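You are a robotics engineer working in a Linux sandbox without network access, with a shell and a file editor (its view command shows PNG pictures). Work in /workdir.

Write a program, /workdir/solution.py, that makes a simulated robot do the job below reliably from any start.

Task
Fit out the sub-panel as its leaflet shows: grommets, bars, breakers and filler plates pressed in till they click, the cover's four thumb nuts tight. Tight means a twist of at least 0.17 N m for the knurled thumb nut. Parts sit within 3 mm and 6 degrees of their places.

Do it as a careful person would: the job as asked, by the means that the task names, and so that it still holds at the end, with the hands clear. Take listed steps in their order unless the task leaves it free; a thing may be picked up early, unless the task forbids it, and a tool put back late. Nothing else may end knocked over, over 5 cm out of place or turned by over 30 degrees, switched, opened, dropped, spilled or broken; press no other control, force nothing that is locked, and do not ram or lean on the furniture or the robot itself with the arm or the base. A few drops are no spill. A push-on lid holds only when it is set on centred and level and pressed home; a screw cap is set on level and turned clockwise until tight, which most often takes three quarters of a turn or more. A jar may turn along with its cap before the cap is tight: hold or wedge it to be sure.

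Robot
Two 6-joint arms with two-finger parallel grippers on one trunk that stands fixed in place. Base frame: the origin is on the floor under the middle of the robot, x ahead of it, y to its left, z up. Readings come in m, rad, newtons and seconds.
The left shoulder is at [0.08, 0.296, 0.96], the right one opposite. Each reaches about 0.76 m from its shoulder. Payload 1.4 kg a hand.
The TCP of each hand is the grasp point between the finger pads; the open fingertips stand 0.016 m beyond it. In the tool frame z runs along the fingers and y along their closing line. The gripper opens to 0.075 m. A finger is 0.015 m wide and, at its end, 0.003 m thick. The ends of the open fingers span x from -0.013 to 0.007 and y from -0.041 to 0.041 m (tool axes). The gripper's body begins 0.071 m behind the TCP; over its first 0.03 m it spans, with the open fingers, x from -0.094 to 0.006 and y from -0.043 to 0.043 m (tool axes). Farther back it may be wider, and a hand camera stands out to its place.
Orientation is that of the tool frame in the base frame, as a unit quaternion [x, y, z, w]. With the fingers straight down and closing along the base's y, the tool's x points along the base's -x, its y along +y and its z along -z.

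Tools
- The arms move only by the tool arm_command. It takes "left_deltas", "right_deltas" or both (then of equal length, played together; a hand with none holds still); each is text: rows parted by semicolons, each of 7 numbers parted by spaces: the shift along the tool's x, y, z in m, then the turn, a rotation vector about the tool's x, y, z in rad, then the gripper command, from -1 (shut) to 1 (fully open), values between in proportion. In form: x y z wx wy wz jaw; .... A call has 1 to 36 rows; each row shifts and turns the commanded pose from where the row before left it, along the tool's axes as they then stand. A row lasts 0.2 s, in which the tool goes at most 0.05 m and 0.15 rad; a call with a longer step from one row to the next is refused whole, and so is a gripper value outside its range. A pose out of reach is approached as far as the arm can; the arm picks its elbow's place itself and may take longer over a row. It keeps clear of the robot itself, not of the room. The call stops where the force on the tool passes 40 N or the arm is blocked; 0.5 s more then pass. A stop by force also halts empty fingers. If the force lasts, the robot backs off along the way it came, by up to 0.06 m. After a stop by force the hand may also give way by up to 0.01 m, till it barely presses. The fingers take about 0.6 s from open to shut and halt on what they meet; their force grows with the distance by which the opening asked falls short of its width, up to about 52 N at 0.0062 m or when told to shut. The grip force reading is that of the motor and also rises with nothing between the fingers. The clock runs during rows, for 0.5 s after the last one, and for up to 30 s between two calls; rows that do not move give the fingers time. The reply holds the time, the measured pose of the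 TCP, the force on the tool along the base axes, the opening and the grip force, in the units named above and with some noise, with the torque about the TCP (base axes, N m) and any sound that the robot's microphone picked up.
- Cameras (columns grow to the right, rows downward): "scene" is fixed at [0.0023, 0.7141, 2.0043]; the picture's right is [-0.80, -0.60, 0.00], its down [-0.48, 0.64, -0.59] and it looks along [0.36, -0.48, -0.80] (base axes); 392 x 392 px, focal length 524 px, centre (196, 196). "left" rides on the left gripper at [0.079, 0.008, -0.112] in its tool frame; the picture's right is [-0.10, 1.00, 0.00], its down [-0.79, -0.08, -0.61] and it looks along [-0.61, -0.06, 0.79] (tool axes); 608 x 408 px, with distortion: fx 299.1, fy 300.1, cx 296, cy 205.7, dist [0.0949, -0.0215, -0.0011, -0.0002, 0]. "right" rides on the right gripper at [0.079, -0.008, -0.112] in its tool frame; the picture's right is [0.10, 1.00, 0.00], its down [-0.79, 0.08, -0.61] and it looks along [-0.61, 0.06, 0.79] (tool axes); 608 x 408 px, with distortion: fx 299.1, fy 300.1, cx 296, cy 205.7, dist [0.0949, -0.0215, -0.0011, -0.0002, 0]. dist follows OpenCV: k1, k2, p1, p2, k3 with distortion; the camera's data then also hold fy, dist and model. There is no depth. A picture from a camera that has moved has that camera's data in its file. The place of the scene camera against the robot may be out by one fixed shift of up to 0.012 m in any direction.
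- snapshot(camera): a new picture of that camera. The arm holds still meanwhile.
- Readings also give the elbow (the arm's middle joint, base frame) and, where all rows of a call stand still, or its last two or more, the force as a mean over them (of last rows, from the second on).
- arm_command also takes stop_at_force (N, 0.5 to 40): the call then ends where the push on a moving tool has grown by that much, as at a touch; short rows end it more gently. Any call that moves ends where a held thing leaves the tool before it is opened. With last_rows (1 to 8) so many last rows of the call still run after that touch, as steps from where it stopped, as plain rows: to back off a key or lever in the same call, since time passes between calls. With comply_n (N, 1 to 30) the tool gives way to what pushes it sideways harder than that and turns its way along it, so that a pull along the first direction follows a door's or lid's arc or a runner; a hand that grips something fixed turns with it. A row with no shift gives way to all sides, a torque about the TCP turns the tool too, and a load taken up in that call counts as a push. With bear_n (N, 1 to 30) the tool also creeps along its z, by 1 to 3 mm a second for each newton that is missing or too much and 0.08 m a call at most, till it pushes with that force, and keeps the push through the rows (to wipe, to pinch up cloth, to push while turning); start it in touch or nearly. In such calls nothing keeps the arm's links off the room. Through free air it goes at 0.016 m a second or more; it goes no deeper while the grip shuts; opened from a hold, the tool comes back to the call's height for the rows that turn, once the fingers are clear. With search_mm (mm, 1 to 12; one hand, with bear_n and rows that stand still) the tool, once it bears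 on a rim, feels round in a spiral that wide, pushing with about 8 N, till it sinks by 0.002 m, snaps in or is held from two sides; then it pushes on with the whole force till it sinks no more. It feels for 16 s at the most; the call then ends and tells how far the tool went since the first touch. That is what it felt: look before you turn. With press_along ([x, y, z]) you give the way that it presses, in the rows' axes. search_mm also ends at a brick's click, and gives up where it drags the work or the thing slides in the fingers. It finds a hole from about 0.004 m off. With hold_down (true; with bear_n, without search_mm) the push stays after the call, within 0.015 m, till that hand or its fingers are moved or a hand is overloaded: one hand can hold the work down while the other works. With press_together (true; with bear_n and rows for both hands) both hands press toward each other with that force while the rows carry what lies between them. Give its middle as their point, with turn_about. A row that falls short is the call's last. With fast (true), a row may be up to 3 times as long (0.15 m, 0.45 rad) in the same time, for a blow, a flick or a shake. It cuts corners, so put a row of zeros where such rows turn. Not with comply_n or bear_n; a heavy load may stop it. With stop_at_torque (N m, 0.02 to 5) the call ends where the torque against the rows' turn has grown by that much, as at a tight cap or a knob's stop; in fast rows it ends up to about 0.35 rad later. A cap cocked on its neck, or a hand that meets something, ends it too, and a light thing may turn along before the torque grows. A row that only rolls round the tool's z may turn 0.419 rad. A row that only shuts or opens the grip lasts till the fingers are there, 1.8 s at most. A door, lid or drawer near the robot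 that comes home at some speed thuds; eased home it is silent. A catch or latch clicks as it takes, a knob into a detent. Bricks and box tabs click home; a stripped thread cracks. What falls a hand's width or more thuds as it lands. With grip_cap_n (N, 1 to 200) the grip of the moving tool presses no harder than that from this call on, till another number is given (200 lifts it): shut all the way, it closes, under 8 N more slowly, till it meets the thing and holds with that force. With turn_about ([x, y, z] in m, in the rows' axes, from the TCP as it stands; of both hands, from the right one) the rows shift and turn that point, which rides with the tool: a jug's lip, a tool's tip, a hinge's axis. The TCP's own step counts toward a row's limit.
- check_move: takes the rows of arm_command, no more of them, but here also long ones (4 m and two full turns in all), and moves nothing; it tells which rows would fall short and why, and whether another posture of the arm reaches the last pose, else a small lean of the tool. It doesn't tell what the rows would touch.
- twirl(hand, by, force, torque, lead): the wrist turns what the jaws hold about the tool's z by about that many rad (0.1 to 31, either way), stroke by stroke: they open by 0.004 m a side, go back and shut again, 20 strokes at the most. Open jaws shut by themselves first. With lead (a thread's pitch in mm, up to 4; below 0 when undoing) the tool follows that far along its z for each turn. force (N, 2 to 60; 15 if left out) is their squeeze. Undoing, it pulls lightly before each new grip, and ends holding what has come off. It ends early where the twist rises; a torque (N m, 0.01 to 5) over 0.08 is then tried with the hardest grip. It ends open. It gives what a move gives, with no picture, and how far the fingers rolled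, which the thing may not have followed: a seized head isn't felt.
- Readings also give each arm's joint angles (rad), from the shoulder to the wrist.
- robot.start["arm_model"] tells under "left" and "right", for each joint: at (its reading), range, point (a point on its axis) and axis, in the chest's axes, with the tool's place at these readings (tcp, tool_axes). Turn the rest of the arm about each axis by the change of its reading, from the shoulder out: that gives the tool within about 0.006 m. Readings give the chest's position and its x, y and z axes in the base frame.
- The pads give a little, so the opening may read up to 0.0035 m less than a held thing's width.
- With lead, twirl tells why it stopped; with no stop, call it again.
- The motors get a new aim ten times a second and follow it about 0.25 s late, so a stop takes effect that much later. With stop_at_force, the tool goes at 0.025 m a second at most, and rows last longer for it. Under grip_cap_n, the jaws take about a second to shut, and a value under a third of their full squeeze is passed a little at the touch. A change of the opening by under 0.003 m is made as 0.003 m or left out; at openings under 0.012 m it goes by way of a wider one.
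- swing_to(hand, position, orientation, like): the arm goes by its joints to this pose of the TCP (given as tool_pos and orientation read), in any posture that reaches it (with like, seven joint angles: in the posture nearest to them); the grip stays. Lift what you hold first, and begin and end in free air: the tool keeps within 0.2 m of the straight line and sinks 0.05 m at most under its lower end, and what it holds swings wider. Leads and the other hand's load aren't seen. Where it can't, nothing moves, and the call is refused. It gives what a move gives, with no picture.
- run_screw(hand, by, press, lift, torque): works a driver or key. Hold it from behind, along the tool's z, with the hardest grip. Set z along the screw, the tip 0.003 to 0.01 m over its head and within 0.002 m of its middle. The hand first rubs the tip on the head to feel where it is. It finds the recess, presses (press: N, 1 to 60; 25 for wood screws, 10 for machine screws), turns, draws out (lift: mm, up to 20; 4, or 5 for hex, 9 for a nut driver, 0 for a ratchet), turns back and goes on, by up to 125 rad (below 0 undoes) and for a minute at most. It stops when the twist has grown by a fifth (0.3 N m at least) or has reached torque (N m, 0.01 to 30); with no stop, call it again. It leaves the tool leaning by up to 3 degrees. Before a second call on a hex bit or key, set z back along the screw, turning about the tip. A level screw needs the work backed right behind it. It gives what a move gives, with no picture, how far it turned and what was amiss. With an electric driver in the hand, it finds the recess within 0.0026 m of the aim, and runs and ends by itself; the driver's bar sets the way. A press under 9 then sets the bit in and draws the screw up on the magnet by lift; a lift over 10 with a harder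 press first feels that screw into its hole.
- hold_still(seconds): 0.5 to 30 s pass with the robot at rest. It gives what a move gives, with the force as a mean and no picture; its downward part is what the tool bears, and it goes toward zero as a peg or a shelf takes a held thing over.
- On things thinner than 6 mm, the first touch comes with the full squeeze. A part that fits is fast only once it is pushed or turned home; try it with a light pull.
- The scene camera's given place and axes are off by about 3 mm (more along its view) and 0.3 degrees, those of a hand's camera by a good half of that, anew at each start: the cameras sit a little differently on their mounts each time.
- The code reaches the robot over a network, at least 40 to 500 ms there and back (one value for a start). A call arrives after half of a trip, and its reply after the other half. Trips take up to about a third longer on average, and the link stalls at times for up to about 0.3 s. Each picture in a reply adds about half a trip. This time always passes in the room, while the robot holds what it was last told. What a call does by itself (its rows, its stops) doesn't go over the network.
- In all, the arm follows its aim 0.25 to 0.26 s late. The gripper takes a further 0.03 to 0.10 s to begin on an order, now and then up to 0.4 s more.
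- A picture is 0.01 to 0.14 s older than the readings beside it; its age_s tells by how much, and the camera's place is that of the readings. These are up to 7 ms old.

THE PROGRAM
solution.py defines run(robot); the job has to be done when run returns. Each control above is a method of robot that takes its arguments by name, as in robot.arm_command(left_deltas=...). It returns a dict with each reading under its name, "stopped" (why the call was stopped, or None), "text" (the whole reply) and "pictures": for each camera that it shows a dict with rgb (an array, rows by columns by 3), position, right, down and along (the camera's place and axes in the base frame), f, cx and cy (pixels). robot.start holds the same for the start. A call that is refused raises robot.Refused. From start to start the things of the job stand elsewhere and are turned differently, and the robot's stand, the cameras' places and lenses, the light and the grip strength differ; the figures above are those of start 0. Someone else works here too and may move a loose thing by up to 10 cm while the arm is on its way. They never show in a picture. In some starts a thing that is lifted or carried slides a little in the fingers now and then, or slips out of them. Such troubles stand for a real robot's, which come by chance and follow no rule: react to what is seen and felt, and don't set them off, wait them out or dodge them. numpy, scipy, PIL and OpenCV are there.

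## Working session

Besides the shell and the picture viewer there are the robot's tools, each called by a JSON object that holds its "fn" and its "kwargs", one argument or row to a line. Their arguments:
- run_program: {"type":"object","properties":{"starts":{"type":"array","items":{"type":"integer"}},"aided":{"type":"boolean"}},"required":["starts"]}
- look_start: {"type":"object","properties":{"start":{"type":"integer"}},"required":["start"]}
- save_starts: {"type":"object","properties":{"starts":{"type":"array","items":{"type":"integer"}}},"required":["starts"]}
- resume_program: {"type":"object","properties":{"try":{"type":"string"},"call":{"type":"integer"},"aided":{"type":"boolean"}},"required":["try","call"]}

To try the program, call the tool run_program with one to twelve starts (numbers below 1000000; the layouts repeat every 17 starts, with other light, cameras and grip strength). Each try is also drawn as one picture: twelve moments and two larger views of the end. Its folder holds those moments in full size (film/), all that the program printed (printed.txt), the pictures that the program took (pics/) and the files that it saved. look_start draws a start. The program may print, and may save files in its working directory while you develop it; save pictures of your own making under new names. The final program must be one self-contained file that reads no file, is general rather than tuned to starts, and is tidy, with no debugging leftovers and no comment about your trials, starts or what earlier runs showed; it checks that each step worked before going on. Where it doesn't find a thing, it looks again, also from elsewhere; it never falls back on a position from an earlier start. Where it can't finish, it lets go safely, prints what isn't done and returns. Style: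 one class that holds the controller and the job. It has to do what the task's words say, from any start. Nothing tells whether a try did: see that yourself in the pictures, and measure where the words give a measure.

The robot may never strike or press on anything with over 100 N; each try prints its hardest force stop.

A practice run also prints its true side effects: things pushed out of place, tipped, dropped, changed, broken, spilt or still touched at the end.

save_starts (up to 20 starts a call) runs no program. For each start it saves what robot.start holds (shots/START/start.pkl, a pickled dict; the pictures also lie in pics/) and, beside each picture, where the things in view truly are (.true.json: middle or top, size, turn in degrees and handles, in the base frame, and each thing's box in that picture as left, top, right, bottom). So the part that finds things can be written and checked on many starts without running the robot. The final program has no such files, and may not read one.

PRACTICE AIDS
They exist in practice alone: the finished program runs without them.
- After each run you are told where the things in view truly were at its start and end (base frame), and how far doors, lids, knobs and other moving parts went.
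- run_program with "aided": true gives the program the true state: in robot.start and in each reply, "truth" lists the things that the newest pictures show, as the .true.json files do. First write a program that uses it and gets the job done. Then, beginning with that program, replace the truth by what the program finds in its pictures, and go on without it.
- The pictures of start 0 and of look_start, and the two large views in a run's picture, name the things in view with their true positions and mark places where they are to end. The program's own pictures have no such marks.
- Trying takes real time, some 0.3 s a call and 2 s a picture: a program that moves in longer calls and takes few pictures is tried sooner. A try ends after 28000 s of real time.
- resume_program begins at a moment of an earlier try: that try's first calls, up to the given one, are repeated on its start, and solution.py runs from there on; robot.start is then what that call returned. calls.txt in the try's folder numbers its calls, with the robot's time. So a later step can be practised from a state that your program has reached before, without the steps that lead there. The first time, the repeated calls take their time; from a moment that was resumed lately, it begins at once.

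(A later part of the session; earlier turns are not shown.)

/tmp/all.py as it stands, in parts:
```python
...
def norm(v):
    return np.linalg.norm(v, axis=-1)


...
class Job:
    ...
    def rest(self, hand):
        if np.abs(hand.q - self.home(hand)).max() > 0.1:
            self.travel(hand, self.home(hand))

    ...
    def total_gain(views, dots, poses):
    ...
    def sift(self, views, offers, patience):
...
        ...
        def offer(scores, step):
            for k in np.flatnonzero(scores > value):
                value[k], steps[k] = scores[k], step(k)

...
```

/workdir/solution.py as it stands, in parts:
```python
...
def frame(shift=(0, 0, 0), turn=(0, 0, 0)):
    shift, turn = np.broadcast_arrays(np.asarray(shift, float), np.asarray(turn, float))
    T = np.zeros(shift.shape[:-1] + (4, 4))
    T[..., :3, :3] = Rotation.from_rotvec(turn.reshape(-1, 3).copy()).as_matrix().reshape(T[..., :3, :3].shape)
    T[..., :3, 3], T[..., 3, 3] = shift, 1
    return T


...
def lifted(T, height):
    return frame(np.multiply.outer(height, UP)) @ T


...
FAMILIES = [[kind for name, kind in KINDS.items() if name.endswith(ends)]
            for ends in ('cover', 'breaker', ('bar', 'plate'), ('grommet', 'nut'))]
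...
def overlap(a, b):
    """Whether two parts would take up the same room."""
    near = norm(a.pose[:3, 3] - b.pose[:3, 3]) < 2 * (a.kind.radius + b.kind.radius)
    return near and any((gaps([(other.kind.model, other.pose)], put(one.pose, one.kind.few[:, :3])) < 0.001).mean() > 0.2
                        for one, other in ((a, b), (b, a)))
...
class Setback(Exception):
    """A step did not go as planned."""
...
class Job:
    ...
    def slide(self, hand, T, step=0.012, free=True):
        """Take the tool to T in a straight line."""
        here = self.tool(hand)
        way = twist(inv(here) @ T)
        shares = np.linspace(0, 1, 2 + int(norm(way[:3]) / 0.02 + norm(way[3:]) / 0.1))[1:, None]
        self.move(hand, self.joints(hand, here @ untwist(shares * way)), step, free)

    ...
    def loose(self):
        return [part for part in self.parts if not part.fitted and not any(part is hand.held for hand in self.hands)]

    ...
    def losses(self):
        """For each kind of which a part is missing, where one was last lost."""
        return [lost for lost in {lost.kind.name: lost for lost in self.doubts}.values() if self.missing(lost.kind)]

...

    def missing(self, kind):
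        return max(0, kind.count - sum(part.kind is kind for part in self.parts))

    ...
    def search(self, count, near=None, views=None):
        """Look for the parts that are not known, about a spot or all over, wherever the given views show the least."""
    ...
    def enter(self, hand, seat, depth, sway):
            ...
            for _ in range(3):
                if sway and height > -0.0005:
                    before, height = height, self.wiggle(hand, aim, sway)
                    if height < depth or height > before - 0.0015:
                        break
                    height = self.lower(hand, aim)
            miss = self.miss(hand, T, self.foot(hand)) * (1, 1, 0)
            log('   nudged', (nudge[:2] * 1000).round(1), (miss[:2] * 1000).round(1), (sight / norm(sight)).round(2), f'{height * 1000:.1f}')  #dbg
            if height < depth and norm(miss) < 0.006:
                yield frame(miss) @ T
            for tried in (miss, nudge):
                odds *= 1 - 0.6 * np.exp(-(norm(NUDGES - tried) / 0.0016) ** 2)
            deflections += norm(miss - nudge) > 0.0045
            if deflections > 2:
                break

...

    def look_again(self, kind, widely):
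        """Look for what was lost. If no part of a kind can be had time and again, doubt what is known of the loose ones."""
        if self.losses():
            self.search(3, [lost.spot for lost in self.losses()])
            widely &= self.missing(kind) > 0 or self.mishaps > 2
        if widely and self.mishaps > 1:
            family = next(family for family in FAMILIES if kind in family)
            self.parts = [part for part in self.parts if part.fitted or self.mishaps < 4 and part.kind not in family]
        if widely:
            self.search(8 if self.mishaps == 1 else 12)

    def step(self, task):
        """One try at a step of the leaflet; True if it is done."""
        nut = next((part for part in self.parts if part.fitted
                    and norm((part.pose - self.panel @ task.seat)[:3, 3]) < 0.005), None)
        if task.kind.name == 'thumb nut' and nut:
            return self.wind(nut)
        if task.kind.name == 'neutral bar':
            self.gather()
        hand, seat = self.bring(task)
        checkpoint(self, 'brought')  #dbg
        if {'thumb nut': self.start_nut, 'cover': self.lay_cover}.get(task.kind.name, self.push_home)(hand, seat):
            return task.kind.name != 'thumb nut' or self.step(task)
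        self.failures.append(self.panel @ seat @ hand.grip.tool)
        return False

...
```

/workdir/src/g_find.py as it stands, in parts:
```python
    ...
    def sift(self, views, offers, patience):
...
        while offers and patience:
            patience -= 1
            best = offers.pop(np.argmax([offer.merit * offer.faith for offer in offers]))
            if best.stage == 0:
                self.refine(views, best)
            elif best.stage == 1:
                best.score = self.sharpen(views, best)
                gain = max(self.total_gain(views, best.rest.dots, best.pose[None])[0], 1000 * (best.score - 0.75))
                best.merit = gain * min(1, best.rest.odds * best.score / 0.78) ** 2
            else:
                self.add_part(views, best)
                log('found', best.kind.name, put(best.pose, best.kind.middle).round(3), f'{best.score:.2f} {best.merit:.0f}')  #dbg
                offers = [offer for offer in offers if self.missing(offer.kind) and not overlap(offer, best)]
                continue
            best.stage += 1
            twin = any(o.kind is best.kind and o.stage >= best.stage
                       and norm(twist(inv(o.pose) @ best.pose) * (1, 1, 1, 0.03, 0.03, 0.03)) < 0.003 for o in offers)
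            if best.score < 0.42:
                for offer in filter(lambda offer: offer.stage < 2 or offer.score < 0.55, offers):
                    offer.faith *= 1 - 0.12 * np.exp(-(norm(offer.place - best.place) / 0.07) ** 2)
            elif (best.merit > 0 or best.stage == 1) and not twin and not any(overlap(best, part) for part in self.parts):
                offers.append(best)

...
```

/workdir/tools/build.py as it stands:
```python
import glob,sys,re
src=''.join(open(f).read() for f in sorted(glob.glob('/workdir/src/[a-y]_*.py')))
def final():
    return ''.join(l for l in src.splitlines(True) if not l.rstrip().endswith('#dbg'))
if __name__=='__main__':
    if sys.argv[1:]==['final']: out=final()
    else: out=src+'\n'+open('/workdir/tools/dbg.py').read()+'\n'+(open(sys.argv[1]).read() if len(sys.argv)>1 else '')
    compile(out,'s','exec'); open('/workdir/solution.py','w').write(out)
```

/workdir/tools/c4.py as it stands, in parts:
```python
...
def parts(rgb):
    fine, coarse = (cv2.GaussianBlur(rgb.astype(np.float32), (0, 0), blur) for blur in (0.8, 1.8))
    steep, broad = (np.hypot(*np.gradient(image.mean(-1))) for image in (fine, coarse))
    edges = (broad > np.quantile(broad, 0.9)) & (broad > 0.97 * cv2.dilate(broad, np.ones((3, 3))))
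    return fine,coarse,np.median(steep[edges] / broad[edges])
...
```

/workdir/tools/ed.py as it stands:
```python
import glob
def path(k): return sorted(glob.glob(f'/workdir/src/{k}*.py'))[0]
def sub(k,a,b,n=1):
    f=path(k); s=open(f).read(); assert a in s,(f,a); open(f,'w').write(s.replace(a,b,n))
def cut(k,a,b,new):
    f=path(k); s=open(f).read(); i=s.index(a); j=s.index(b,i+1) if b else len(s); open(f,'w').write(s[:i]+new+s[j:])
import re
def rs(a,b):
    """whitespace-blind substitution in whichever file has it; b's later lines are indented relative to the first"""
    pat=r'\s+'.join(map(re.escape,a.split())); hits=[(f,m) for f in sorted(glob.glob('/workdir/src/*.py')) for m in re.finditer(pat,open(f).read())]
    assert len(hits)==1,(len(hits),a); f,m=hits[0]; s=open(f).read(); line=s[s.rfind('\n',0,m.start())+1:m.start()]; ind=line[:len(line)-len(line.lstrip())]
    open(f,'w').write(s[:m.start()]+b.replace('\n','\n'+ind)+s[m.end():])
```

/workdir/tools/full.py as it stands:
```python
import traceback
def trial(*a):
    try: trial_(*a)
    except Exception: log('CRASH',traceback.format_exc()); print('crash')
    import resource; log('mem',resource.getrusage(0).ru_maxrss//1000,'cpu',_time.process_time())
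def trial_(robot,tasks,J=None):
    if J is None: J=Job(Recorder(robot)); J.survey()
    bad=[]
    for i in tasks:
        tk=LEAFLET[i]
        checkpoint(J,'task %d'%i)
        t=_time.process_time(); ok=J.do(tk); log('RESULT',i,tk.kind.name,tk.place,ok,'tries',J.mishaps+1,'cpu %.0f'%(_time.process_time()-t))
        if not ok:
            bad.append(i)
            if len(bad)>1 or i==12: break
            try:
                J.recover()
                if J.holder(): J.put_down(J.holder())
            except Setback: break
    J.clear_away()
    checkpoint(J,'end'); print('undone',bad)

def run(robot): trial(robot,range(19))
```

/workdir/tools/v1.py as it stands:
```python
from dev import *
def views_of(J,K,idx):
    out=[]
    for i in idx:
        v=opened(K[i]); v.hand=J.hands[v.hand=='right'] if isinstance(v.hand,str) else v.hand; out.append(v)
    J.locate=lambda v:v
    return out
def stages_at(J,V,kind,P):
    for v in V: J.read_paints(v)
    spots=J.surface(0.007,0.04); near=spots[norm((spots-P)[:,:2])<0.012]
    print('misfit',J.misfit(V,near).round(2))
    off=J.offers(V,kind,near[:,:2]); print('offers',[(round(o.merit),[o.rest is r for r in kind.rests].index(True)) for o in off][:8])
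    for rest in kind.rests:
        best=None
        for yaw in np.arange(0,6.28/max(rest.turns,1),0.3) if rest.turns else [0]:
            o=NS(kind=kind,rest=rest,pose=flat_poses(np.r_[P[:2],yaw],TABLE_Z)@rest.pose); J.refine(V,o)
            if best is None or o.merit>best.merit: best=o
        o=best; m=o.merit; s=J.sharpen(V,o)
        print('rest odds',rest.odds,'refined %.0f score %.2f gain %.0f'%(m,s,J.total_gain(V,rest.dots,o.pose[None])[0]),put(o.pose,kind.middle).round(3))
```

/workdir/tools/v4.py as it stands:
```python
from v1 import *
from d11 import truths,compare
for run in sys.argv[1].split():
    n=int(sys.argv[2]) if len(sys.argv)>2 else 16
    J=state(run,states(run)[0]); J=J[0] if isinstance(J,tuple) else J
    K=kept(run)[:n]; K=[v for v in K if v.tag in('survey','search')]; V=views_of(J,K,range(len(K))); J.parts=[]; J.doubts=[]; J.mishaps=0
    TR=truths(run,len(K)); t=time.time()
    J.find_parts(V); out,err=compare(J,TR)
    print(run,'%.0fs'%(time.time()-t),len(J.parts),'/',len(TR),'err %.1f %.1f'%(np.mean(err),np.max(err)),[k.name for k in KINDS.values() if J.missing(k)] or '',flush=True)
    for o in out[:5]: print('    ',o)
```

View /tmp/m.png

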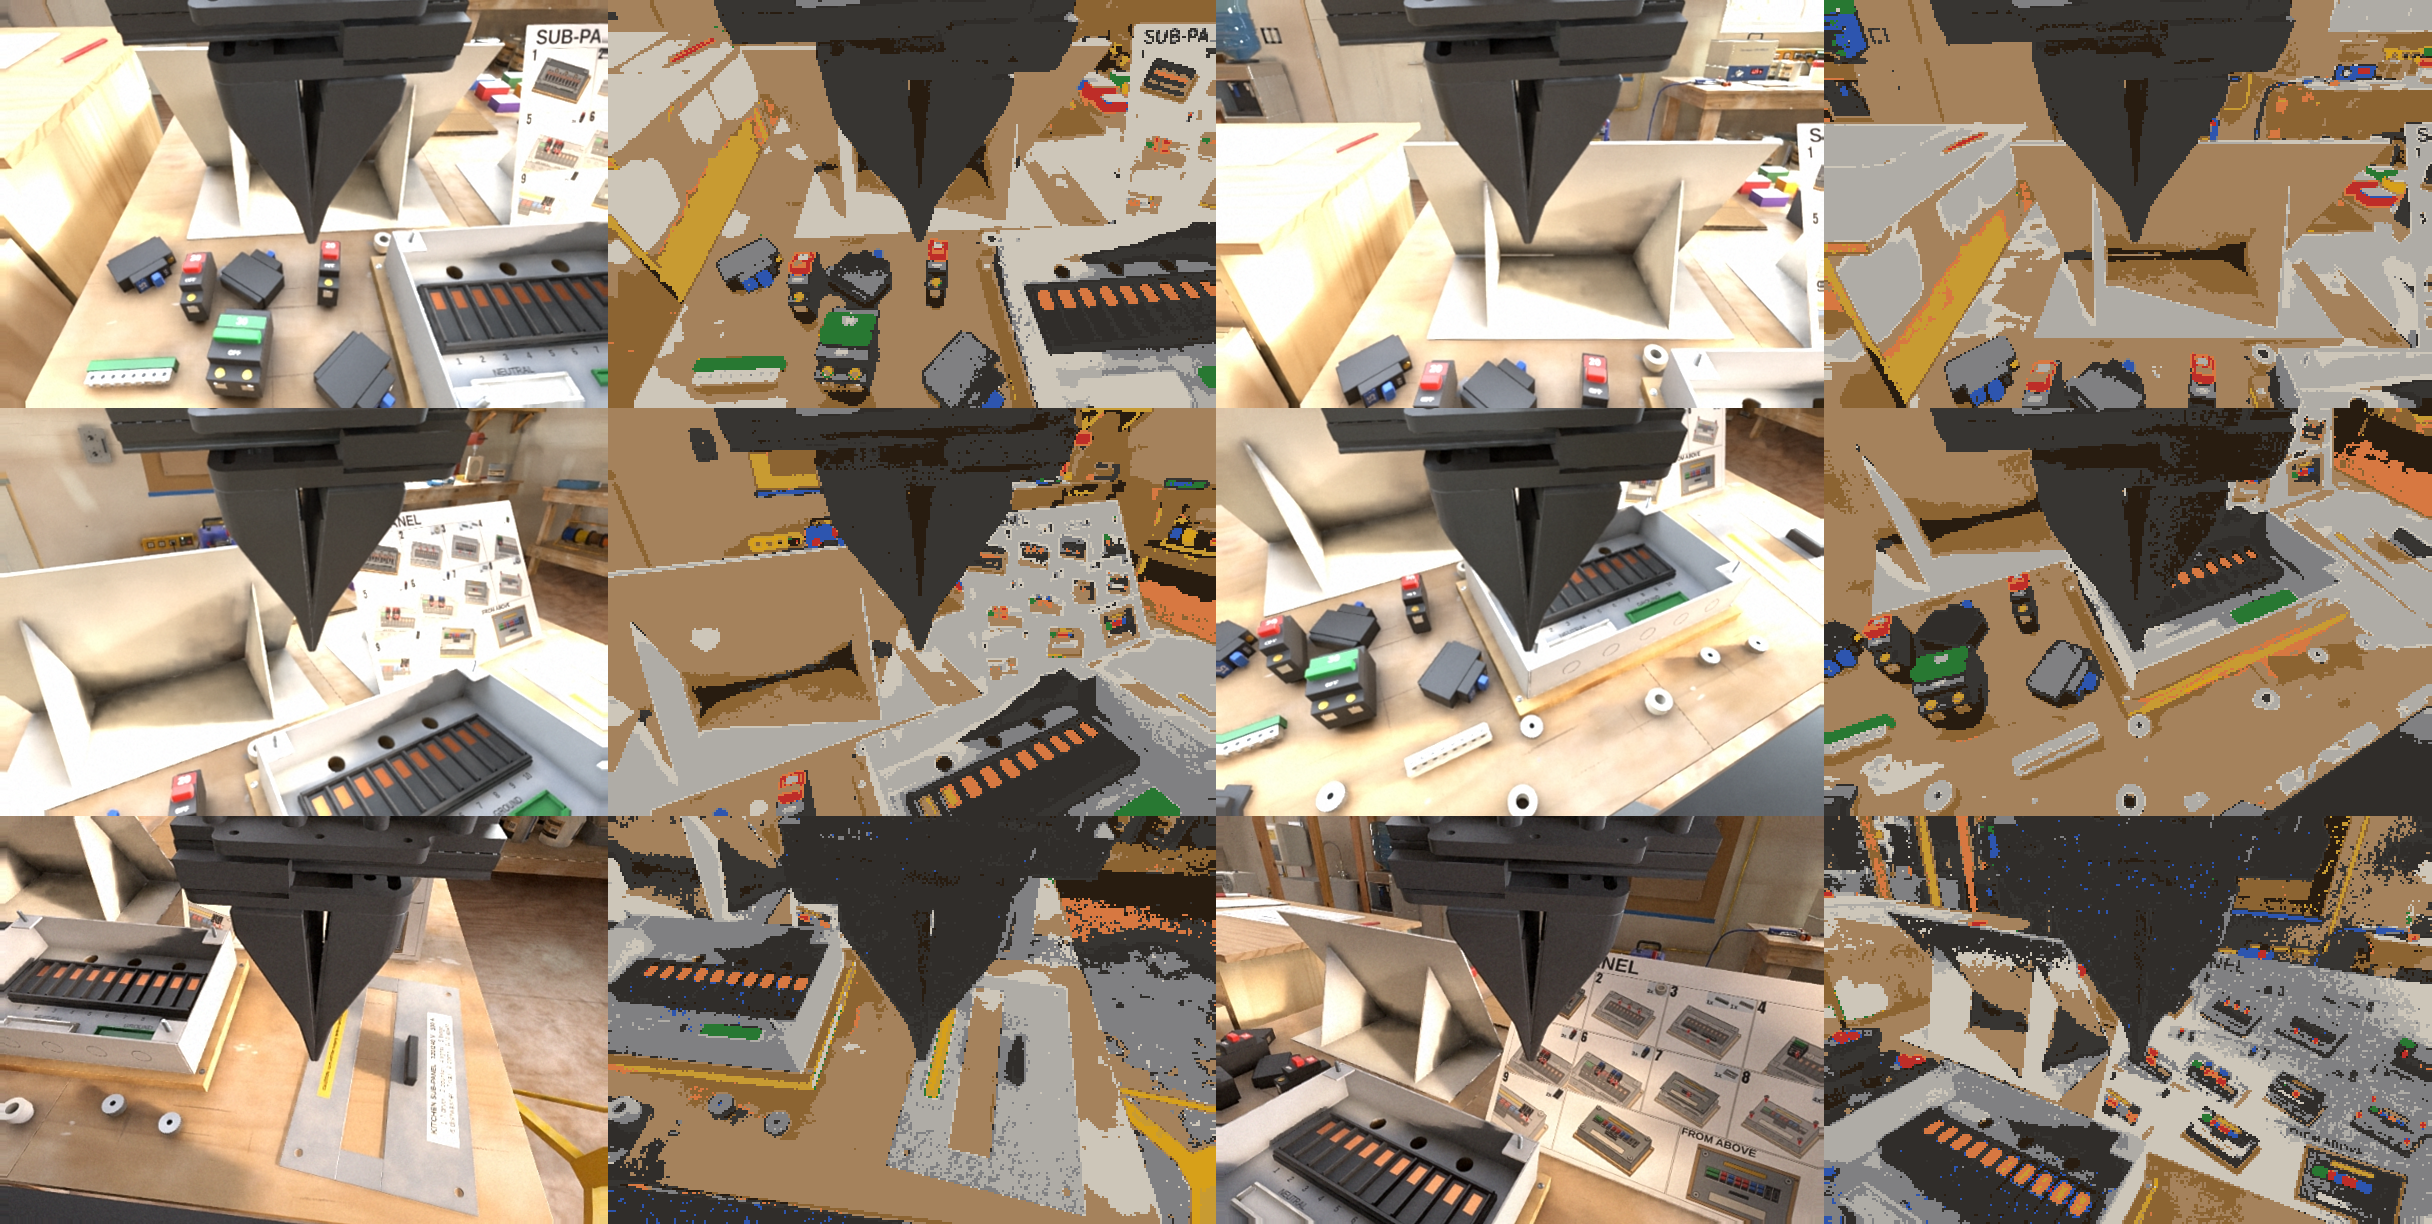

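```bash
cd /workdir/tools; TO=575 ./par d11.py "RUNS[::2]" "RUNS[1::2]" | cut -c1-150
```

```text
17 26s 19 / 17 err 1.1 2.6 0.57/162471 0.57/8409 0.56/7740 0.73/1634 
19 22s 19 / 19 err 0.7 1.7 0.53/195688 0.58/7656 0.59/4569 0.65/1010 
21 13s 19 / 19 err 0.5 0.9 0.61/235192 0.56/3175 0.69/6415 0.73/734 
23 25s 19 / 18 err 0.6 1.4 0.66/377690 0.57/6737 0.60/6792 0.69/2129 
25 21s 19 / 18 err 0.8 1.8 0.63/277083 0.59/15948 0.65/8003 0.64/1216 
27 19s 19 / 16 err 0.8 1.9 0.60/191865 0.53/9710 0.68/5332 0.65/1802 
29 21s 19 / 19 err 0.7 1.5 0.51/114106 0.59/9782 0.64/4152 0.70/1280 
31 26s 19 / 19 err 0.5 1.0 0.61/116942 0.56/18333 0.63/7528 0.71/2455 
33 16s 19 / 19 err 0.9 2.2 0.65/340526 0.59/6284 0.60/5671 0.58/1004 
36 25s 19 / 16 err 0.7 1.3 0.58/211835 0.64/11854 0.68/10470 0.72/1629 
34 24s 19 / 18 err 1.0 2.1 0.62/226222 0.52/7125 0.65/4953 0.74/2571 
40 43s 19 / 17 err 0.6 1.8 0.54/177460 0.55/304 0.61/5494 0.60/1681 
     MISS 15 A breaker [0.242, 0.015, 0.752] t90 -> none
     EXTRA 15 A breaker [0.137 0.038 0.778] 0.88 304
43 35s 18 / 18 err 0.6 1.2 0.59/245243 0.64/14841 0.59/6453 0.62/894 ['grommet']
     MISS grommet [0.657, 0.049, 0.75] t0 -> none
47 30s 19 / 16 err 0.8 1.3 0.62/262345 0.52/18770 0.67/9616 0.77/1895 
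18 15s 19 / 16 err 0.9 2.2 0.60/138544 0.61/12732 0.69/8062 0.70/1396 
20 18s 19 / 19 err 0.9 1.9 0.58/135993 0.61/14297 0.61/7597 0.68/1691 
22 30s 19 / 19 err 0.7 1.6 0.59/354818 0.53/10521 0.60/6945 0.59/1187 
24 27s 17 / 19 err 0.9 1.6 0.65/250567 0.62/4751 0.44/2385 0.74/1328 ['20 A breaker']
     MISS 20 A breaker [0.634, 0.135, 0.752] t90 -> none
     MISS 20 A breaker [0.668, 0.048, 0.777] t0 -> none
     MISS filler plate [0.53, 0.381, 0.749] t0 -> filler plate d=6 t0 dy6 sc 0.44
26 17s 19 / 17 err 0.6 1.7 0.61/168594 0.60/10528 0.65/7891 0.68/2049 
28 25s 19 / 17 err 1.0 1.7 0.64/273915 0.56/3755 0.59/5700 0.64/1967 
30 22s 19 / 17 err 1.0 1.9 0.54/120211 0.58/18539 0.59/6997 0.68/1686 
32 19s 19 / 16 err 0.7 2.3 0.54/174816 0.59/2977 0.64/5838 0.70/151 
35 17s 19 / 19 err 0.8 2.1 0.61/195788 0.61/19757 0.63/9624 0.73/1803 
39 15s 19 / 19 err 0.9 1.6 0.64/256188 0.57/10553 0.64/4512 0.62/429 
37 26s 19 / 16 err 0.8 1.6 0.58/168481 0.58/6993 0.57/5922 0.70/1262 
42 20s 19 / 17 err 0.7 1.4 0.61/162756 0.65/7891 0.68/11149 0.68/1048 
45 20s 19 / 17 err 0.6 1.2 0.56/147445 0.57/5056 0.54/6877 0.67/1731 
48 28s 19 / 18 err 0.7 1.3 0.67/322300 0.59/15515 0.62/8584 0.72/1928 
```

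```bash
cd /workdir/tools; sed -i "s#glob.glob('/workdir/src/\[a-y\]_\*.py')#glob.glob('/workdir/'+__import__('os').environ.get('SRC','src')+'/[a-y]_*.py')#" build.py; cat > /tmp/e.py <<'EOF'
from ed import *
rs("""for offer in filter(lambda offer: offer.stage < 2 or offer.score < 0.55, offers):
                    offer.faith *= 1 - 0.12 * np.exp(-(norm(offer.place - best.place) / 0.07) ** 2)""","""for offer in offers:
    offer.faith *= 1 - 0.12 * np.exp(-(norm(offer.place - best.place) / 0.07) ** 2) * (offer.stage < 2)""")
EOF
PYTHONPATH=. python3 /tmp/e.py; L="[r for r in RUNS if r[-2:] in ('40','43','24')]"; export OMP_NUM_THREADS=1 OPENBLAS_NUM_THREADS=1; (SRC=src_bak_047 python3 d11.py "$L" > /tmp/a.txt &  python3 d11.py "$L" > /tmp/b.txt; wait); cut -c1-140 /tmp/a.txt; echo; cut -c1-140 /tmp/b.txt
```

```text
24 50s 17 / 19 err 0.9 1.6 0.65/250567 0.62/4751 0.44/2385 0.74/1328 ['20 A breaker']
     MISS 20 A breaker [0.634, 0.135, 0.752] t90 -> none
     MISS 20 A breaker [0.668, 0.048, 0.777] t0 -> none
     MISS filler plate [0.53, 0.381, 0.749] t0 -> filler plate d=6 t0 dy6 sc 0.44
40 55s 19 / 17 err 0.6 1.7 0.54/177460 0.52/4704 0.61/5494 0.60/1681 
43 69s 18 / 18 err 0.6 1.2 0.59/245243 0.64/14841 0.59/6453 0.62/894 ['grommet']
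     MISS grommet [0.657, 0.049, 0.75] t0 -> none

24 27s 17 / 19 err 0.9 1.6 0.65/250567 0.62/4751 0.44/2385 0.74/1328 ['20 A breaker']
     MISS 20 A breaker [0.634, 0.135, 0.752] t90 -> none
     MISS 20 A breaker [0.668, 0.048, 0.777] t0 -> none
     MISS filler plate [0.53, 0.381, 0.749] t0 -> filler plate d=6 t0 dy6 sc 0.44
40 24s 19 / 17 err 0.6 1.7 0.54/177460 0.52/4704 0.61/5494 0.60/1681 
43 31s 18 / 18 err 0.6 1.2 0.59/245243 0.64/14841 0.59/6453 0.62/894 ['grommet']
     MISS grommet [0.657, 0.049, 0.75] t0 -> none
```

```bash
cd /workdir/tools; cat > /tmp/e.py <<'EOF'
from ed import *
rs("""def total_gain(views, dots, poses):
        total = np.zeros(len(poses))""",'''def total_gain(views, dots, poses, toll=1):
    """How much better the views are explained with a thing at each pose, less a toll for each pixel that it takes."""
    total = np.zeros(len(poses))''')
rs("total[some] += gain - area","total[some] += gain - toll * area")
rs("gain[likely] = self.total_gain(views, rest.few, poses[likely])","gain[likely] = self.total_gain(views, rest.few, poses[likely], 0.6)")
EOF
PYTHONPATH=. python3 /tmp/e.py; TO=570 ./par v4.py "047_start100 047_start101 047_start102 047_start103 044_start49 044_start50 044_start64" "047_start99 047_start104 047_start105 047_start106 044_start74 044_start76 044_start82"
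```

```text
047_start100 47s 19 / 17 err 0.8 2.0 
047_start101 18s 19 / 19 err 1.0 2.1 
047_start102 18s 19 / 16 err 1.1 2.1 
047_start103 17s 19 / 18 err 0.9 2.0 
044_start49 28s 19 / 17 err 1.0 1.7 
044_start50 18s 19 / 19 err 0.9 1.8 
044_start64 24s 19 / 17 err 1.0 2.0 
047_start99 44s 19 / 18 err 0.8 1.9 
047_start104 26s 19 / 16 err 0.8 1.5 
047_start105 14s 19 / 18 err 1.0 2.6 
047_start106 26s 19 / 16 err 0.7 1.3 
044_start74 38s 19 / 18 err 0.7 1.8 
044_start76 14s 19 / 17 err 0.7 1.3 
044_start82 19s 19 / 18 err 1.0 3.0 
```

```bash
cd /workdir/tools; TO=575 ./par d11.py "RUNS[::2]" "RUNS[1::2]" | cut -c1-150
```

```text
17 31s 19 / 17 err 1.1 2.6 0.57/162471 0.57/7852 0.56/7740 0.73/1634 
19 22s 19 / 19 err 0.7 1.7 0.53/195688 0.58/10872 0.59/4569 0.65/1010 
21 14s 19 / 19 err 0.5 0.9 0.61/235192 0.56/3175 0.69/6415 0.73/734 
23 29s 19 / 18 err 0.6 1.4 0.66/377690 0.57/6737 0.60/6792 0.69/2129 
25 28s 19 / 18 err 0.8 1.8 0.63/277083 0.59/15948 0.65/8003 0.64/1216 
27 17s 19 / 16 err 0.8 1.9 0.60/191865 0.53/9749 0.68/5332 0.65/1802 
29 25s 19 / 19 err 0.7 1.5 0.51/114106 0.59/9782 0.64/4152 0.70/1280 
31 26s 19 / 19 err 0.5 1.0 0.61/116942 0.64/18032 0.64/7574 0.71/2455 
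33 15s 19 / 19 err 0.9 2.2 0.65/340526 0.59/6284 0.60/5671 0.58/1004 
36 20s 19 / 16 err 0.7 1.3 0.58/211835 0.64/9290 0.68/10470 0.72/1629 
34 15s 19 / 18 err 1.0 2.1 0.62/226222 0.52/7188 0.65/4953 0.74/2571 
40 33s 19 / 17 err 0.6 1.8 0.54/177460 0.52/4614 0.61/5494 0.60/1681 
43 34s 18 / 18 err 0.6 1.2 0.59/245243 0.64/15369 0.59/6453 0.62/894 ['grommet']
     MISS grommet [0.657, 0.049, 0.75] t0 -> none
47 19s 19 / 16 err 0.8 1.3 0.62/262345 0.52/18770 0.67/10069 0.77/1895 
18 20s 19 / 16 err 0.9 2.2 0.60/138544 0.61/13421 0.69/8062 0.70/1396 
20 18s 19 / 19 err 0.9 1.9 0.58/135993 0.61/14297 0.62/7597 0.68/1691 
22 23s 19 / 19 err 0.7 1.5 0.59/354818 0.53/10101 0.60/6945 0.59/1187 
24 32s 17 / 19 err 0.9 1.6 0.65/250567 0.62/4751 0.44/2385 0.74/1328 ['20 A breaker']
     MISS 20 A breaker [0.634, 0.135, 0.752] t90 -> none
     MISS 20 A breaker [0.668, 0.048, 0.777] t0 -> none
     MISS filler plate [0.53, 0.381, 0.749] t0 -> filler plate d=6 t0 dy6 sc 0.44
26 21s 19 / 17 err 0.6 1.7 0.61/168594 0.60/10528 0.65/7848 0.68/2049 
28 33s 19 / 17 err 1.0 1.6 0.64/273915 0.56/3055 0.59/5687 0.64/1967 
30 27s 19 / 17 err 1.0 1.9 0.54/120211 0.58/18539 0.59/6997 0.68/1686 
32 17s 19 / 16 err 0.7 2.3 0.54/174816 0.59/2885 0.64/5838 0.70/151 
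35 16s 19 / 19 err 0.8 2.1 0.61/195788 0.61/19757 0.63/9624 0.73/1803 
39 14s 19 / 19 err 0.8 1.5 0.64/256188 0.61/10649 0.64/4512 0.62/429 
37 25s 19 / 16 err 0.8 1.6 0.58/168481 0.58/7227 0.57/5922 0.70/1262 
42 21s 19 / 17 err 0.7 1.5 0.61/162756 0.63/7891 0.68/11149 0.68/1048 
45 21s 19 / 17 err 0.6 1.2 0.56/147445 0.57/5056 0.54/6877 0.67/1731 
48 26s 19 / 18 err 0.7 1.3 0.67/322300 0.59/15515 0.62/8584 0.72/1928 
```

```bash
cd /workdir/tools; cat > /tmp/e.py <<'EOF'
from ed import *
cut('k','    def look_again(self, kind, widely):','    def step(self, task):','''    def look_again(self, kind, widely):
        """Look for what was lost. If no part of a kind can be had time and again, doubt what is known of the loose ones."""
        if self.losses():
            self.search(3, [lost.spot for lost in self.losses()])
            widely &= self.missing(kind) > 0 or self.mishaps > 2
        if not widely:
            return
        family = next(family for family in FAMILIES if kind in family)
        doubted = [part for part in self.loose() if self.mishaps > (1 if part.kind in family else 3)]
        self.parts = [part for part in self.parts if not any(part is other for other in doubted)]
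        try:
            self.search(8 if self.mishaps == 1 else 12)
        finally:
            for part in doubted:
                if part.kind is not kind and self.missing(part.kind) and not self.taken(part):
                    self.parts.append(part)

''')
rs("elif (best.merit > 0 or best.stage == 1) and not twin and not any(overlap(best, part) for part in self.parts):","elif (best.merit > 0 or best.stage == 1) and not twin and not self.taken(best):")
sub('g','''    def missing(self, kind):''','''    def taken(self, place):
        return any(overlap(place, part) for part in self.parts)

    def missing(self, kind):''')
rs("""if height < depth and norm(miss) < 0.006:
                yield frame(miss) @ T""","""if height < -0.006:
    self.slide(hand, lifted(aim, 0.01), 0.006, False)
    raise Setback('the part sinks past its seat')
if height < depth and norm(miss) < 0.006:
    yield frame(miss) @ T""")
EOF
PYTHONPATH=. python3 /tmp/e.py; cd ..; sed -i 's/[ \t]*$//' src/*.py; grep -n "def overlap" -A6 src/*.py; python3 tools/build.py final; python3 tools/lint.py; awk 'length>124' solution.py | head; sed -n '/def sift/,/def likely_poses/p' solution.py
```

```text
src/d_parts.py:183:def overlap(a, b):
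src/d_parts.py-184-    """Whether two parts would take up the same room."""
src/d_parts.py-185-    near = norm(a.pose[:3, 3] - b.pose[:3, 3]) < 2 * (a.kind.radius + b.kind.radius)
src/d_parts.py-186-    return near and any((gaps([(other.kind.model, other.pose)], put(one.pose, one.kind.few[:, :3])) < 0.001).mean() > 0.2
src/d_parts.py-187-                        for one, other in ((a, b), (b, a)))
unused def __init__
attrs never read []
undefined []
    def sift(self, views, offers, patience):
        """Check the best offer ever more closely till it is taken or dropped; duds cast doubt on the unproven near them."""
        while offers and patience:
            patience -= 1
            best = offers.pop(np.argmax([offer.merit * offer.faith for offer in offers]))
            if best.stage == 0:
                self.refine(views, best)
            elif best.stage == 1:
                best.score = self.sharpen(views, best)
                gain = max(self.total_gain(views, best.rest.dots, best.pose[None])[0], 1000 * (best.score - 0.75))
                best.merit = gain * min(1, best.rest.odds * best.score / 0.78) ** 2
            else:
                self.add_part(views, best)
                offers = [offer for offer in offers if self.missing(offer.kind) and not overlap(offer, best)]
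                continue
            best.stage += 1
            twin = any(o.kind is best.kind and o.stage >= best.stage
                       and norm(twist(inv(o.pose) @ best.pose) * (1, 1, 1, 0.03, 0.03, 0.03)) < 0.003 for o in offers)
            if best.score < 0.42:
                for offer in offers:
                    offer.faith *= 1 - 0.12 * np.exp(-(norm(offer.place - best.place) / 0.07) ** 2) * (offer.stage < 2)
            elif (best.merit > 0 or best.stage == 1) and not twin and not self.taken(best):
                offers.append(best)

    def likely_poses(self, views, kind, spots):
```

```bash
cd /workdir
python3 tools/build.py tools/full.py; df -h /workdir | tail -1
```

```text
/dev/vda        252G   15G   67G  19% /
```

{"fn": "run_program", "kwargs": {
  "starts": [100,102,103,107,108,109,110,111],
  "aided": true
}}

```text
start 100: the program ran to its end; ended at 3174 s after 1486 calls; force stops 0; side effects: none; picture: runs/048_start100/film.png
truly, at the start (base frame, m): panel cover middle [0.377, -0.39, 0.751], turned -7.0 degrees; cable grommet middle [0.248, 0.046, 0.75], turned -110.0 degrees; cable grommet middle [0.225, 0.234, 0.75], turned -156.0 degrees; cable grommet middle [0.567, 0.174, 0.75], turned 52.0 degrees; neutral bar middle [0.305, 0.282, 0.751], turned -90.0 degrees; ground bar middle [0.412, 0.486, 0.748], turned -92.0 degrees; twenty amp breaker middle [0.509, 0.263, 0.777], turned -99.0 degrees; fifteen amp breaker middle [0.525, 0.357, 0.752], turned 142.0 degrees; fifteen amp breaker middle [0.548, 0.511, 0.752], turned 39.0 degrees; fifteen amp breaker middle [0.383, 0.245, 0.752], turned 40.0 degrees; twenty amp breaker middle [0.233, 0.476, 0.752], turned 30.0 degrees; thirty amp breaker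 middle [0.416, 0.366, 0.777], turned -98.0 degrees; knurled thumb nut middle [0.287, 0.193, 0.747], turned 4.0 degrees; knurled thumb nut middle [0.254, -0.135, 0.747], turned 116.0 degrees; knurled thumb nut middle [0.269, -0.06, 0.747], turned 176.0 degrees; knurled thumb nut middle [0.311, 0.397, 0.747], turned 8.0 degrees
truly, at the end (base frame, m): panel cover middle [0.42, 0.021, 0.835], turned -90.0 degrees; twenty amp breaker middle [0.438, 0.033, 0.81], turned -90.0 degrees; fifteen amp breaker middle [0.438, -0.045, 0.81], turned -90.0 degrees; fifteen amp breaker middle [0.438, 0.059, 0.81], turned -90.0 degrees; twenty amp breaker middle [0.438, 0.086, 0.81], turned -90.0 degrees; fifteen amp breaker middle [0.438, -0.019, 0.81], turned -90.0 degrees; twenty amp breaker middle [0.438, 0.007, 0.81], turned -90.0 degrees; thirty amp breaker middle [0.438, 0.125, 0.81], turned -90.0 degrees; knurled thumb nut middle [0.507, 0.167, 0.833], turned 156.0 degrees; knurled thumb nut middle [0.507, -0.127, 0.833], turned 9.0 degrees; knurled thumb nut middle [0.333, -0.127, 0.833], turned -33.0 degrees; knurled thumb nut middle [0.333, 0.167, 0.833], turned -90.0 degrees; filler plate middle [0.438, -0.097, 0.828], turned 90.0 degrees; filler plate middle [0.438, -0.07, 0.828], turned 90.0 degrees
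undone []

start 102: the program ran to its end; ended at 3525 s after 1780 calls; force stops 0; side effects: none; picture: runs/048_start102/film.png
truly, at the start (base frame, m): panel cover middle [0.537, -0.443, 0.751], turned -25.0 degrees; cable grommet middle [0.719, 0.041, 0.75], turned -68.0 degrees; cable grommet middle [0.372, 0.213, 0.75], turned 136.0 degrees; cable grommet middle [0.385, -0.12, 0.75], turned 62.0 degrees; neutral bar middle [0.448, 0.192, 0.748], turned -132.0 degrees; ground bar middle [0.44, 0.325, 0.751], turned -96.0 degrees; twenty amp breaker middle [0.617, 0.151, 0.752], turned 1.0 degrees; fifteen amp breaker middle [0.733, 0.222, 0.752], turned 177.0 degrees; fifteen amp breaker middle [0.639, 0.229, 0.752], turned -16.0 degrees; twenty amp breaker middle [0.664, 0.404, 0.752], turned 66.0 degrees; fifteen amp breaker middle [0.499, 0.117, 0.777], turned -83.0 degrees; twenty amp breaker middle [0.54, 0.21, 0.777], turned -90.0 degrees; thirty amp breaker middle [0.532, 0.294, 0.777], turned -89.0 degrees; knurled thumb nut middle [0.429, -0.179, 0.747], turned 51.0 degrees; knurled thumb nut middle [0.413, 0.03, 0.747], turned -26.0 degrees; knurled thumb nut middle [0.432, -0.018, 0.747], turned 163.0 degrees
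truly, at the end (base frame, m): panel cover middle [0.57, -0.078, 0.835], turned -90.0 degrees; twenty amp breaker middle [0.588, -0.093, 0.81], turned -90.0 degrees; fifteen amp breaker middle [0.588, -0.145, 0.81], turned -89.0 degrees; fifteen amp breaker middle [0.588, -0.119, 0.81], turned -89.0 degrees; twenty amp breaker middle [0.588, -0.014, 0.81], turned -90.0 degrees; fifteen amp breaker middle [0.588, -0.04, 0.81], turned -90.0 degrees; twenty amp breaker middle [0.588, -0.067, 0.81], turned -89.0 degrees; thirty amp breaker middle [0.588, 0.025, 0.81], turned -90.0 degrees; knurled thumb nut middle [0.483, -0.227, 0.833], turned -37.0 degrees; knurled thumb nut middle [0.657, -0.227, 0.833], turned -69.0 degrees; knurled thumb nut middle [0.657, 0.067, 0.833], turned 99.0 degrees; knurled thumb nut middle [0.483, 0.067, 0.833], turned -41.0 degrees; filler plate middle [0.588, -0.196, 0.828], turned -90.0 degrees; filler plate middle [0.588, -0.17, 0.829], turned -89.0 degrees
undone []

start 103: the program ran to its end; ended at 3677 s after 1915 calls; force stops 0; side effects: none; picture: runs/048_start103/film.png
truly, at the start (base frame, m): panel cover middle [0.541, -0.465, 0.751], turned 168.0 degrees; cable grommet middle [0.438, 0.075, 0.75], turned -162.0 degrees; cable grommet middle [0.497, -0.276, 0.75], turned -122.0 degrees; cable grommet middle [0.438, 0.021, 0.75], turned 97.0 degrees; neutral bar middle [0.416, 0.396, 0.748], turned 175.0 degrees; ground bar middle [0.423, 0.309, 0.748], turned -90.0 degrees; twenty amp breaker middle [0.705, 0.141, 0.752], turned -139.0 degrees; fifteen amp breaker middle [0.672, 0.216, 0.752], turned -64.0 degrees; fifteen amp breaker middle [0.529, 0.233, 0.752], turned 28.0 degrees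; twenty amp breaker middle [0.66, 0.413, 0.752], turned 117.0 degrees; fifteen amp breaker middle [0.562, 0.139, 0.752], turned 119.0 degrees; twenty amp breaker middle [0.633, 0.309, 0.752], turned -89.0 degrees; thirty amp breaker middle [0.446, 0.193, 0.766], turned -14.0 degrees; knurled thumb nut middle [0.409, -0.071, 0.747], turned 126.0 degrees; knurled thumb nut middle [0.394, -0.171, 0.747], turned -132.0 degrees; knurled thumb nut middle [0.352, -0.242, 0.747], turned -113.0 degrees
truly, at the end (base frame, m): panel cover middle [0.57, -0.079, 0.835], turned -90.0 degrees; twenty amp breaker middle [0.588, -0.093, 0.81], turned -89.0 degrees; fifteen amp breaker middle [0.588, -0.145, 0.81], turned -90.0 degrees; fifteen amp breaker middle [0.588, -0.041, 0.81], turned -90.0 degrees; twenty amp breaker middle [0.588, -0.015, 0.81], turned -90.0 degrees; fifteen amp breaker middle [0.588, -0.119, 0.81], turned -90.0 degrees; twenty amp breaker middle [0.588, -0.067, 0.81], turned -90.0 degrees; thirty amp breaker middle [0.588, 0.025, 0.81], turned -90.0 degrees; knurled thumb nut middle [0.483, 0.067, 0.833], turned 126.0 degrees; knurled thumb nut middle [0.483, -0.227, 0.833], turned 47.0 degrees; knurled thumb nut middle [0.657, -0.227, 0.833], turned -162.0 degrees; knurled thumb nut middle [0.657, 0.067, 0.833], turned 155.0 degrees; filler plate middle [0.588, -0.17, 0.828], turned -90.0 degrees; filler plate middle [0.588, -0.197, 0.828], turned 90.0 degrees
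undone []

start 107: the program ran to its end; ended at 3722 s after 1721 calls; force stops 0; side effects: none; picture: runs/048_start107/film.png
truly, at the start (base frame, m): panel cover middle [0.476, -0.501, 0.751], turned -178.0 degrees; cable grommet middle [0.386, -0.194, 0.75], turned 140.0 degrees; cable grommet middle [0.296, 0.294, 0.75], turned 104.0 degrees; cable grommet middle [0.334, -0.263, 0.75], turned 128.0 degrees; neutral bar middle [0.348, 0.212, 0.748], turned 171.0 degrees; ground bar middle [0.588, 0.311, 0.748], turned -99.0 degrees; twenty amp breaker middle [0.65, 0.231, 0.752], turned 61.0 degrees; fifteen amp breaker middle [0.657, 0.317, 0.752], turned 136.0 degrees; fifteen amp breaker middle [0.424, 0.158, 0.752], turned -116.0 degrees; twenty amp breaker middle [0.378, 0.344, 0.752], turned 119.0 degrees; fifteen amp breaker middle [0.513, 0.095, 0.752], turned 89.0 degrees; twenty amp breaker middle [0.561, 0.17, 0.752], turned -135.0 degrees; thirty amp breaker middle [0.504, 0.267, 0.766], turned 66.0 degrees; knurled thumb nut middle [0.349, -0.09, 0.747], turned -118.0 degrees; knurled thumb nut middle [0.307, -0.019, 0.747], turned 178.0 degrees; knurled thumb nut middle [0.471, -0.322, 0.747], turned -103.0 degrees
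truly, at the end (base frame, m): panel cover middle [0.519, -0.131, 0.835], turned -90.0 degrees; twenty amp breaker middle [0.538, -0.143, 0.81], turned -90.0 degrees; fifteen amp breaker middle [0.538, -0.169, 0.81], turned -90.0 degrees; fifteen amp breaker middle [0.538, -0.196, 0.81], turned -90.0 degrees; twenty amp breaker middle [0.538, -0.117, 0.81], turned -90.0 degrees; thirty amp breaker middle [0.538, -0.025, 0.81], turned -90.0 degrees; knurled thumb nut middle [0.607, -0.277, 0.833], turned 73.0 degrees; knurled thumb nut middle [0.433, 0.017, 0.833], turned 32.0 degrees; knurled thumb nut middle [0.433, -0.277, 0.833], turned 147.0 degrees; filler plate middle [0.537, -0.223, 0.828], turned -90.0 degrees; filler plate middle [0.537, -0.249, 0.828], turned -90.0 degrees
undone []

start 108: the program ran to its end; ended at 3166 s after 1575 calls; force stops 0; side effects: none; picture: runs/048_start108/film.png
truly, at the start (base frame, m): panel cover middle [0.368, -0.357, 0.751], turned 13.0 degrees; cable grommet middle [0.32, 0.493, 0.75], turned 137.0 degrees; cable grommet middle [0.289, -0.171, 0.75], turned 81.0 degrees; cable grommet middle [0.204, 0.077, 0.75], turned -67.0 degrees; neutral bar middle [0.323, 0.344, 0.748], turned 103.0 degrees; ground bar middle [0.422, 0.469, 0.748], turned 134.0 degrees; twenty amp breaker middle [0.507, 0.194, 0.777], turned -121.0 degrees; fifteen amp breaker middle [0.482, 0.257, 0.777], turned -95.0 degrees; fifteen amp breaker middle [0.528, 0.34, 0.752], turned -112.0 degrees; twenty amp breaker middle [0.529, 0.443, 0.752], turned -160.0 degrees; fifteen amp breaker middle [0.242, 0.015, 0.752], turned 56.0 degrees; twenty amp breaker middle [0.285, 0.192, 0.752], turned 32.0 degrees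; thirty amp breaker middle [0.408, 0.349, 0.766], turned 82.0 degrees; knurled thumb nut middle [0.287, -0.036, 0.747], turned 99.0 degrees; knurled thumb nut middle [0.209, -0.148, 0.747], turned 167.0 degrees; knurled thumb nut middle [0.202, -0.048, 0.747], turned -14.0 degrees
truly, at the end (base frame, m): panel cover middle [0.42, -0.029, 0.835], turned -90.0 degrees; twenty amp breaker middle [0.438, 0.035, 0.81], turned -90.0 degrees; fifteen amp breaker middle [0.438, 0.009, 0.81], turned -90.0 degrees; fifteen amp breaker middle [0.438, -0.069, 0.81], turned -90.0 degrees; twenty amp breaker middle [0.438, -0.017, 0.81], turned -90.0 degrees; fifteen amp breaker middle [0.438, -0.095, 0.81], turned -90.0 degrees; twenty amp breaker middle [0.438, -0.043, 0.81], turned -90.0 degrees; thirty amp breaker middle [0.438, 0.075, 0.81], turned -90.0 degrees; knurled thumb nut middle [0.507, 0.117, 0.833], turned -13.0 degrees; knurled thumb nut middle [0.507, -0.177, 0.833], turned -145.0 degrees; knurled thumb nut middle [0.333, -0.177, 0.833], turned -155.0 degrees; knurled thumb nut middle [0.333, 0.117, 0.833], turned 75.0 degrees; filler plate middle [0.439, -0.147, 0.828], turned 90.0 degrees; filler plate middle [0.438, -0.121, 0.828], turned 90.0 degrees
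undone []

start 109: the program ran to its end; ended at 3345 s after 1600 calls; force stops 0; side effects: none; picture: runs/048_start109/film.png
truly, at the start (base frame, m): panel cover middle [0.474, -0.455, 0.751], turned 128.0 degrees; cable grommet middle [0.342, 0.259, 0.75], turned -112.0 degrees; cable grommet middle [0.345, -0.056, 0.75], turned -122.0 degrees; cable grommet middle [0.321, 0.039, 0.75], turned 33.0 degrees; neutral bar middle [0.384, 0.175, 0.751], turned -77.0 degrees; ground bar middle [0.427, 0.254, 0.748], turned 180.0 degrees; twenty amp breaker middle [0.634, 0.135, 0.752], turned 103.0 degrees; fifteen amp breaker middle [0.63, 0.214, 0.752], turned 108.0 degrees; fifteen amp breaker middle [0.401, 0.404, 0.752], turned 107.0 degrees; twenty amp breaker middle [0.668, 0.048, 0.777], turned 168.0 degrees; fifteen amp breaker middle [0.47, 0.141, 0.777], turned -100.0 degrees; twenty amp breaker middle [0.524, 0.221, 0.752], turned 1.0 degrees; thirty amp breaker middle [0.613, 0.383, 0.766], turned 177.0 degrees; knurled thumb nut middle [0.379, 0.083, 0.747], turned -164.0 degrees; knurled thumb nut middle [0.383, 0.002, 0.747], turned -105.0 degrees; knurled thumb nut middle [0.352, -0.143, 0.747], turned 125.0 degrees
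truly, at the end (base frame, m): panel cover middle [0.519, -0.079, 0.835], turned -90.0 degrees; fifteen amp breaker middle [0.538, -0.119, 0.81], turned -90.0 degrees; fifteen amp breaker middle [0.538, -0.145, 0.81], turned -90.0 degrees; knurled thumb nut middle [0.433, -0.227, 0.833], turned -59.0 degrees; knurled thumb nut middle [0.607, -0.227, 0.833], turned 91.0 degrees; filler plate middle [0.537, -0.171, 0.828], turned 90.0 degrees; filler plate middle [0.537, -0.197, 0.828], turned 90.0 degrees
undone []

start 110: the program ran to its end; ended at 3205 s after 1459 calls; force stops 0; side effects: none; picture: runs/048_start110/film.png
truly, at the start (base frame, m): panel cover middle [0.425, -0.414, 0.751], turned 172.0 degrees; cable grommet middle [0.394, 0.187, 0.75], turned -28.0 degrees; cable grommet middle [0.273, 0.123, 0.75], turned -82.0 degrees; cable grommet middle [0.353, -0.231, 0.75], turned 169.0 degrees; neutral bar middle [0.339, 0.216, 0.751], turned -76.0 degrees; ground bar middle [0.598, 0.468, 0.748], turned 138.0 degrees; twenty amp breaker middle [0.453, 0.377, 0.752], turned 87.0 degrees; fifteen amp breaker middle [0.601, 0.233, 0.752], turned -102.0 degrees; fifteen amp breaker middle [0.575, 0.352, 0.752], turned 169.0 degrees; twenty amp breaker middle [0.416, 0.456, 0.777], turned 63.0 degrees; fifteen amp breaker middle [0.477, 0.178, 0.777], turned -84.0 degrees; twenty amp breaker middle [0.313, 0.433, 0.752], turned -12.0 degrees; thirty amp breaker middle [0.454, 0.274, 0.766], turned -38.0 degrees; knurled thumb nut middle [0.293, 0.062, 0.747], turned -58.0 degrees; knurled thumb nut middle [0.321, -0.096, 0.747], turned -54.0 degrees; knurled thumb nut middle [0.292, -0.025, 0.747], turned 90.0 degrees
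truly, at the end (base frame, m): panel cover middle [0.47, -0.029, 0.835], turned -90.0 degrees; twenty amp breaker middle [0.488, 0.036, 0.81], turned -90.0 degrees; fifteen amp breaker middle [0.488, 0.009, 0.81], turned -90.0 degrees; thirty amp breaker middle [0.488, 0.075, 0.81], turned -90.0 degrees; knurled thumb nut middle [0.557, -0.177, 0.833], turned -144.0 degrees; knurled thumb nut middle [0.383, -0.177, 0.833], turned 76.0 degrees; knurled thumb nut middle [0.383, 0.117, 0.833], turned 135.0 degrees; knurled thumb nut middle [0.557, 0.117, 0.833], turned -177.0 degrees; filler plate middle [0.489, -0.147, 0.828], turned -90.0 degrees; filler plate middle [0.489, -0.12, 0.828], turned -90.0 degrees
undone []

start 111: the program ran to its end; ended at 4012 s after 1994 calls; force stops 0; side effects: none; picture: runs/048_start111/film.png
truly, at the start (base frame, m): panel cover middle [0.501, -0.384, 0.751], turned 179.0 degrees; cable grommet middle [0.429, 0.198, 0.75], turned 14.0 degrees; cable grommet middle [0.536, 0.26, 0.75], turned -88.0 degrees; cable grommet middle [0.657, 0.049, 0.75], turned -132.0 degrees; neutral bar middle [0.353, 0.172, 0.748], turned -96.0 degrees; ground bar middle [0.445, 0.465, 0.748], turned -89.0 degrees; twenty amp breaker middle [0.654, 0.197, 0.752], turned -111.0 degrees; fifteen amp breaker middle [0.648, 0.308, 0.752], turned -165.0 degrees; fifteen amp breaker middle [0.601, 0.459, 0.752], turned -46.0 degrees; twenty amp breaker middle [0.353, 0.467, 0.752], turned -110.0 degrees; fifteen amp breaker middle [0.512, 0.206, 0.777], turned -75.0 degrees; twenty amp breaker middle [0.519, 0.404, 0.777], turned 2.0 degrees; thirty amp breaker middle [0.436, 0.342, 0.766], turned -14.0 degrees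; knurled thumb nut middle [0.407, 0.257, 0.747], turned -94.0 degrees; knurled thumb nut middle [0.377, 0.016, 0.747], turned 103.0 degrees; knurled thumb nut middle [0.302, -0.196, 0.747], turned 156.0 degrees
truly, at the end (base frame, m): panel cover middle [0.521, -0.028, 0.835], turned -90.0 degrees; twenty amp breaker middle [0.538, -0.043, 0.81], turned -90.0 degrees; fifteen amp breaker middle [0.538, -0.095, 0.81], turned -90.0 degrees; fifteen amp breaker middle [0.538, -0.069, 0.81], turned -90.0 degrees; twenty amp breaker middle [0.538, -0.017, 0.81], turned -90.0 degrees; fifteen amp breaker middle [0.538, 0.01, 0.81], turned -90.0 degrees; twenty amp breaker middle [0.538, 0.036, 0.81], turned -90.0 degrees; thirty amp breaker middle [0.538, 0.075, 0.81], turned -90.0 degrees; knurled thumb nut middle [0.607, 0.117, 0.833], turned -12.0 degrees; knurled thumb nut middle [0.433, -0.177, 0.833], turned -144.0 degrees; knurled thumb nut middle [0.607, -0.177, 0.833], turned 74.0 degrees; knurled thumb nut middle [0.433, 0.117, 0.833], turned -98.0 degrees; filler plate middle [0.539, -0.12, 0.829], turned -90.0 degrees; filler plate middle [0.539, -0.146, 0.828], turned 90.0 degrees
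undone []
```

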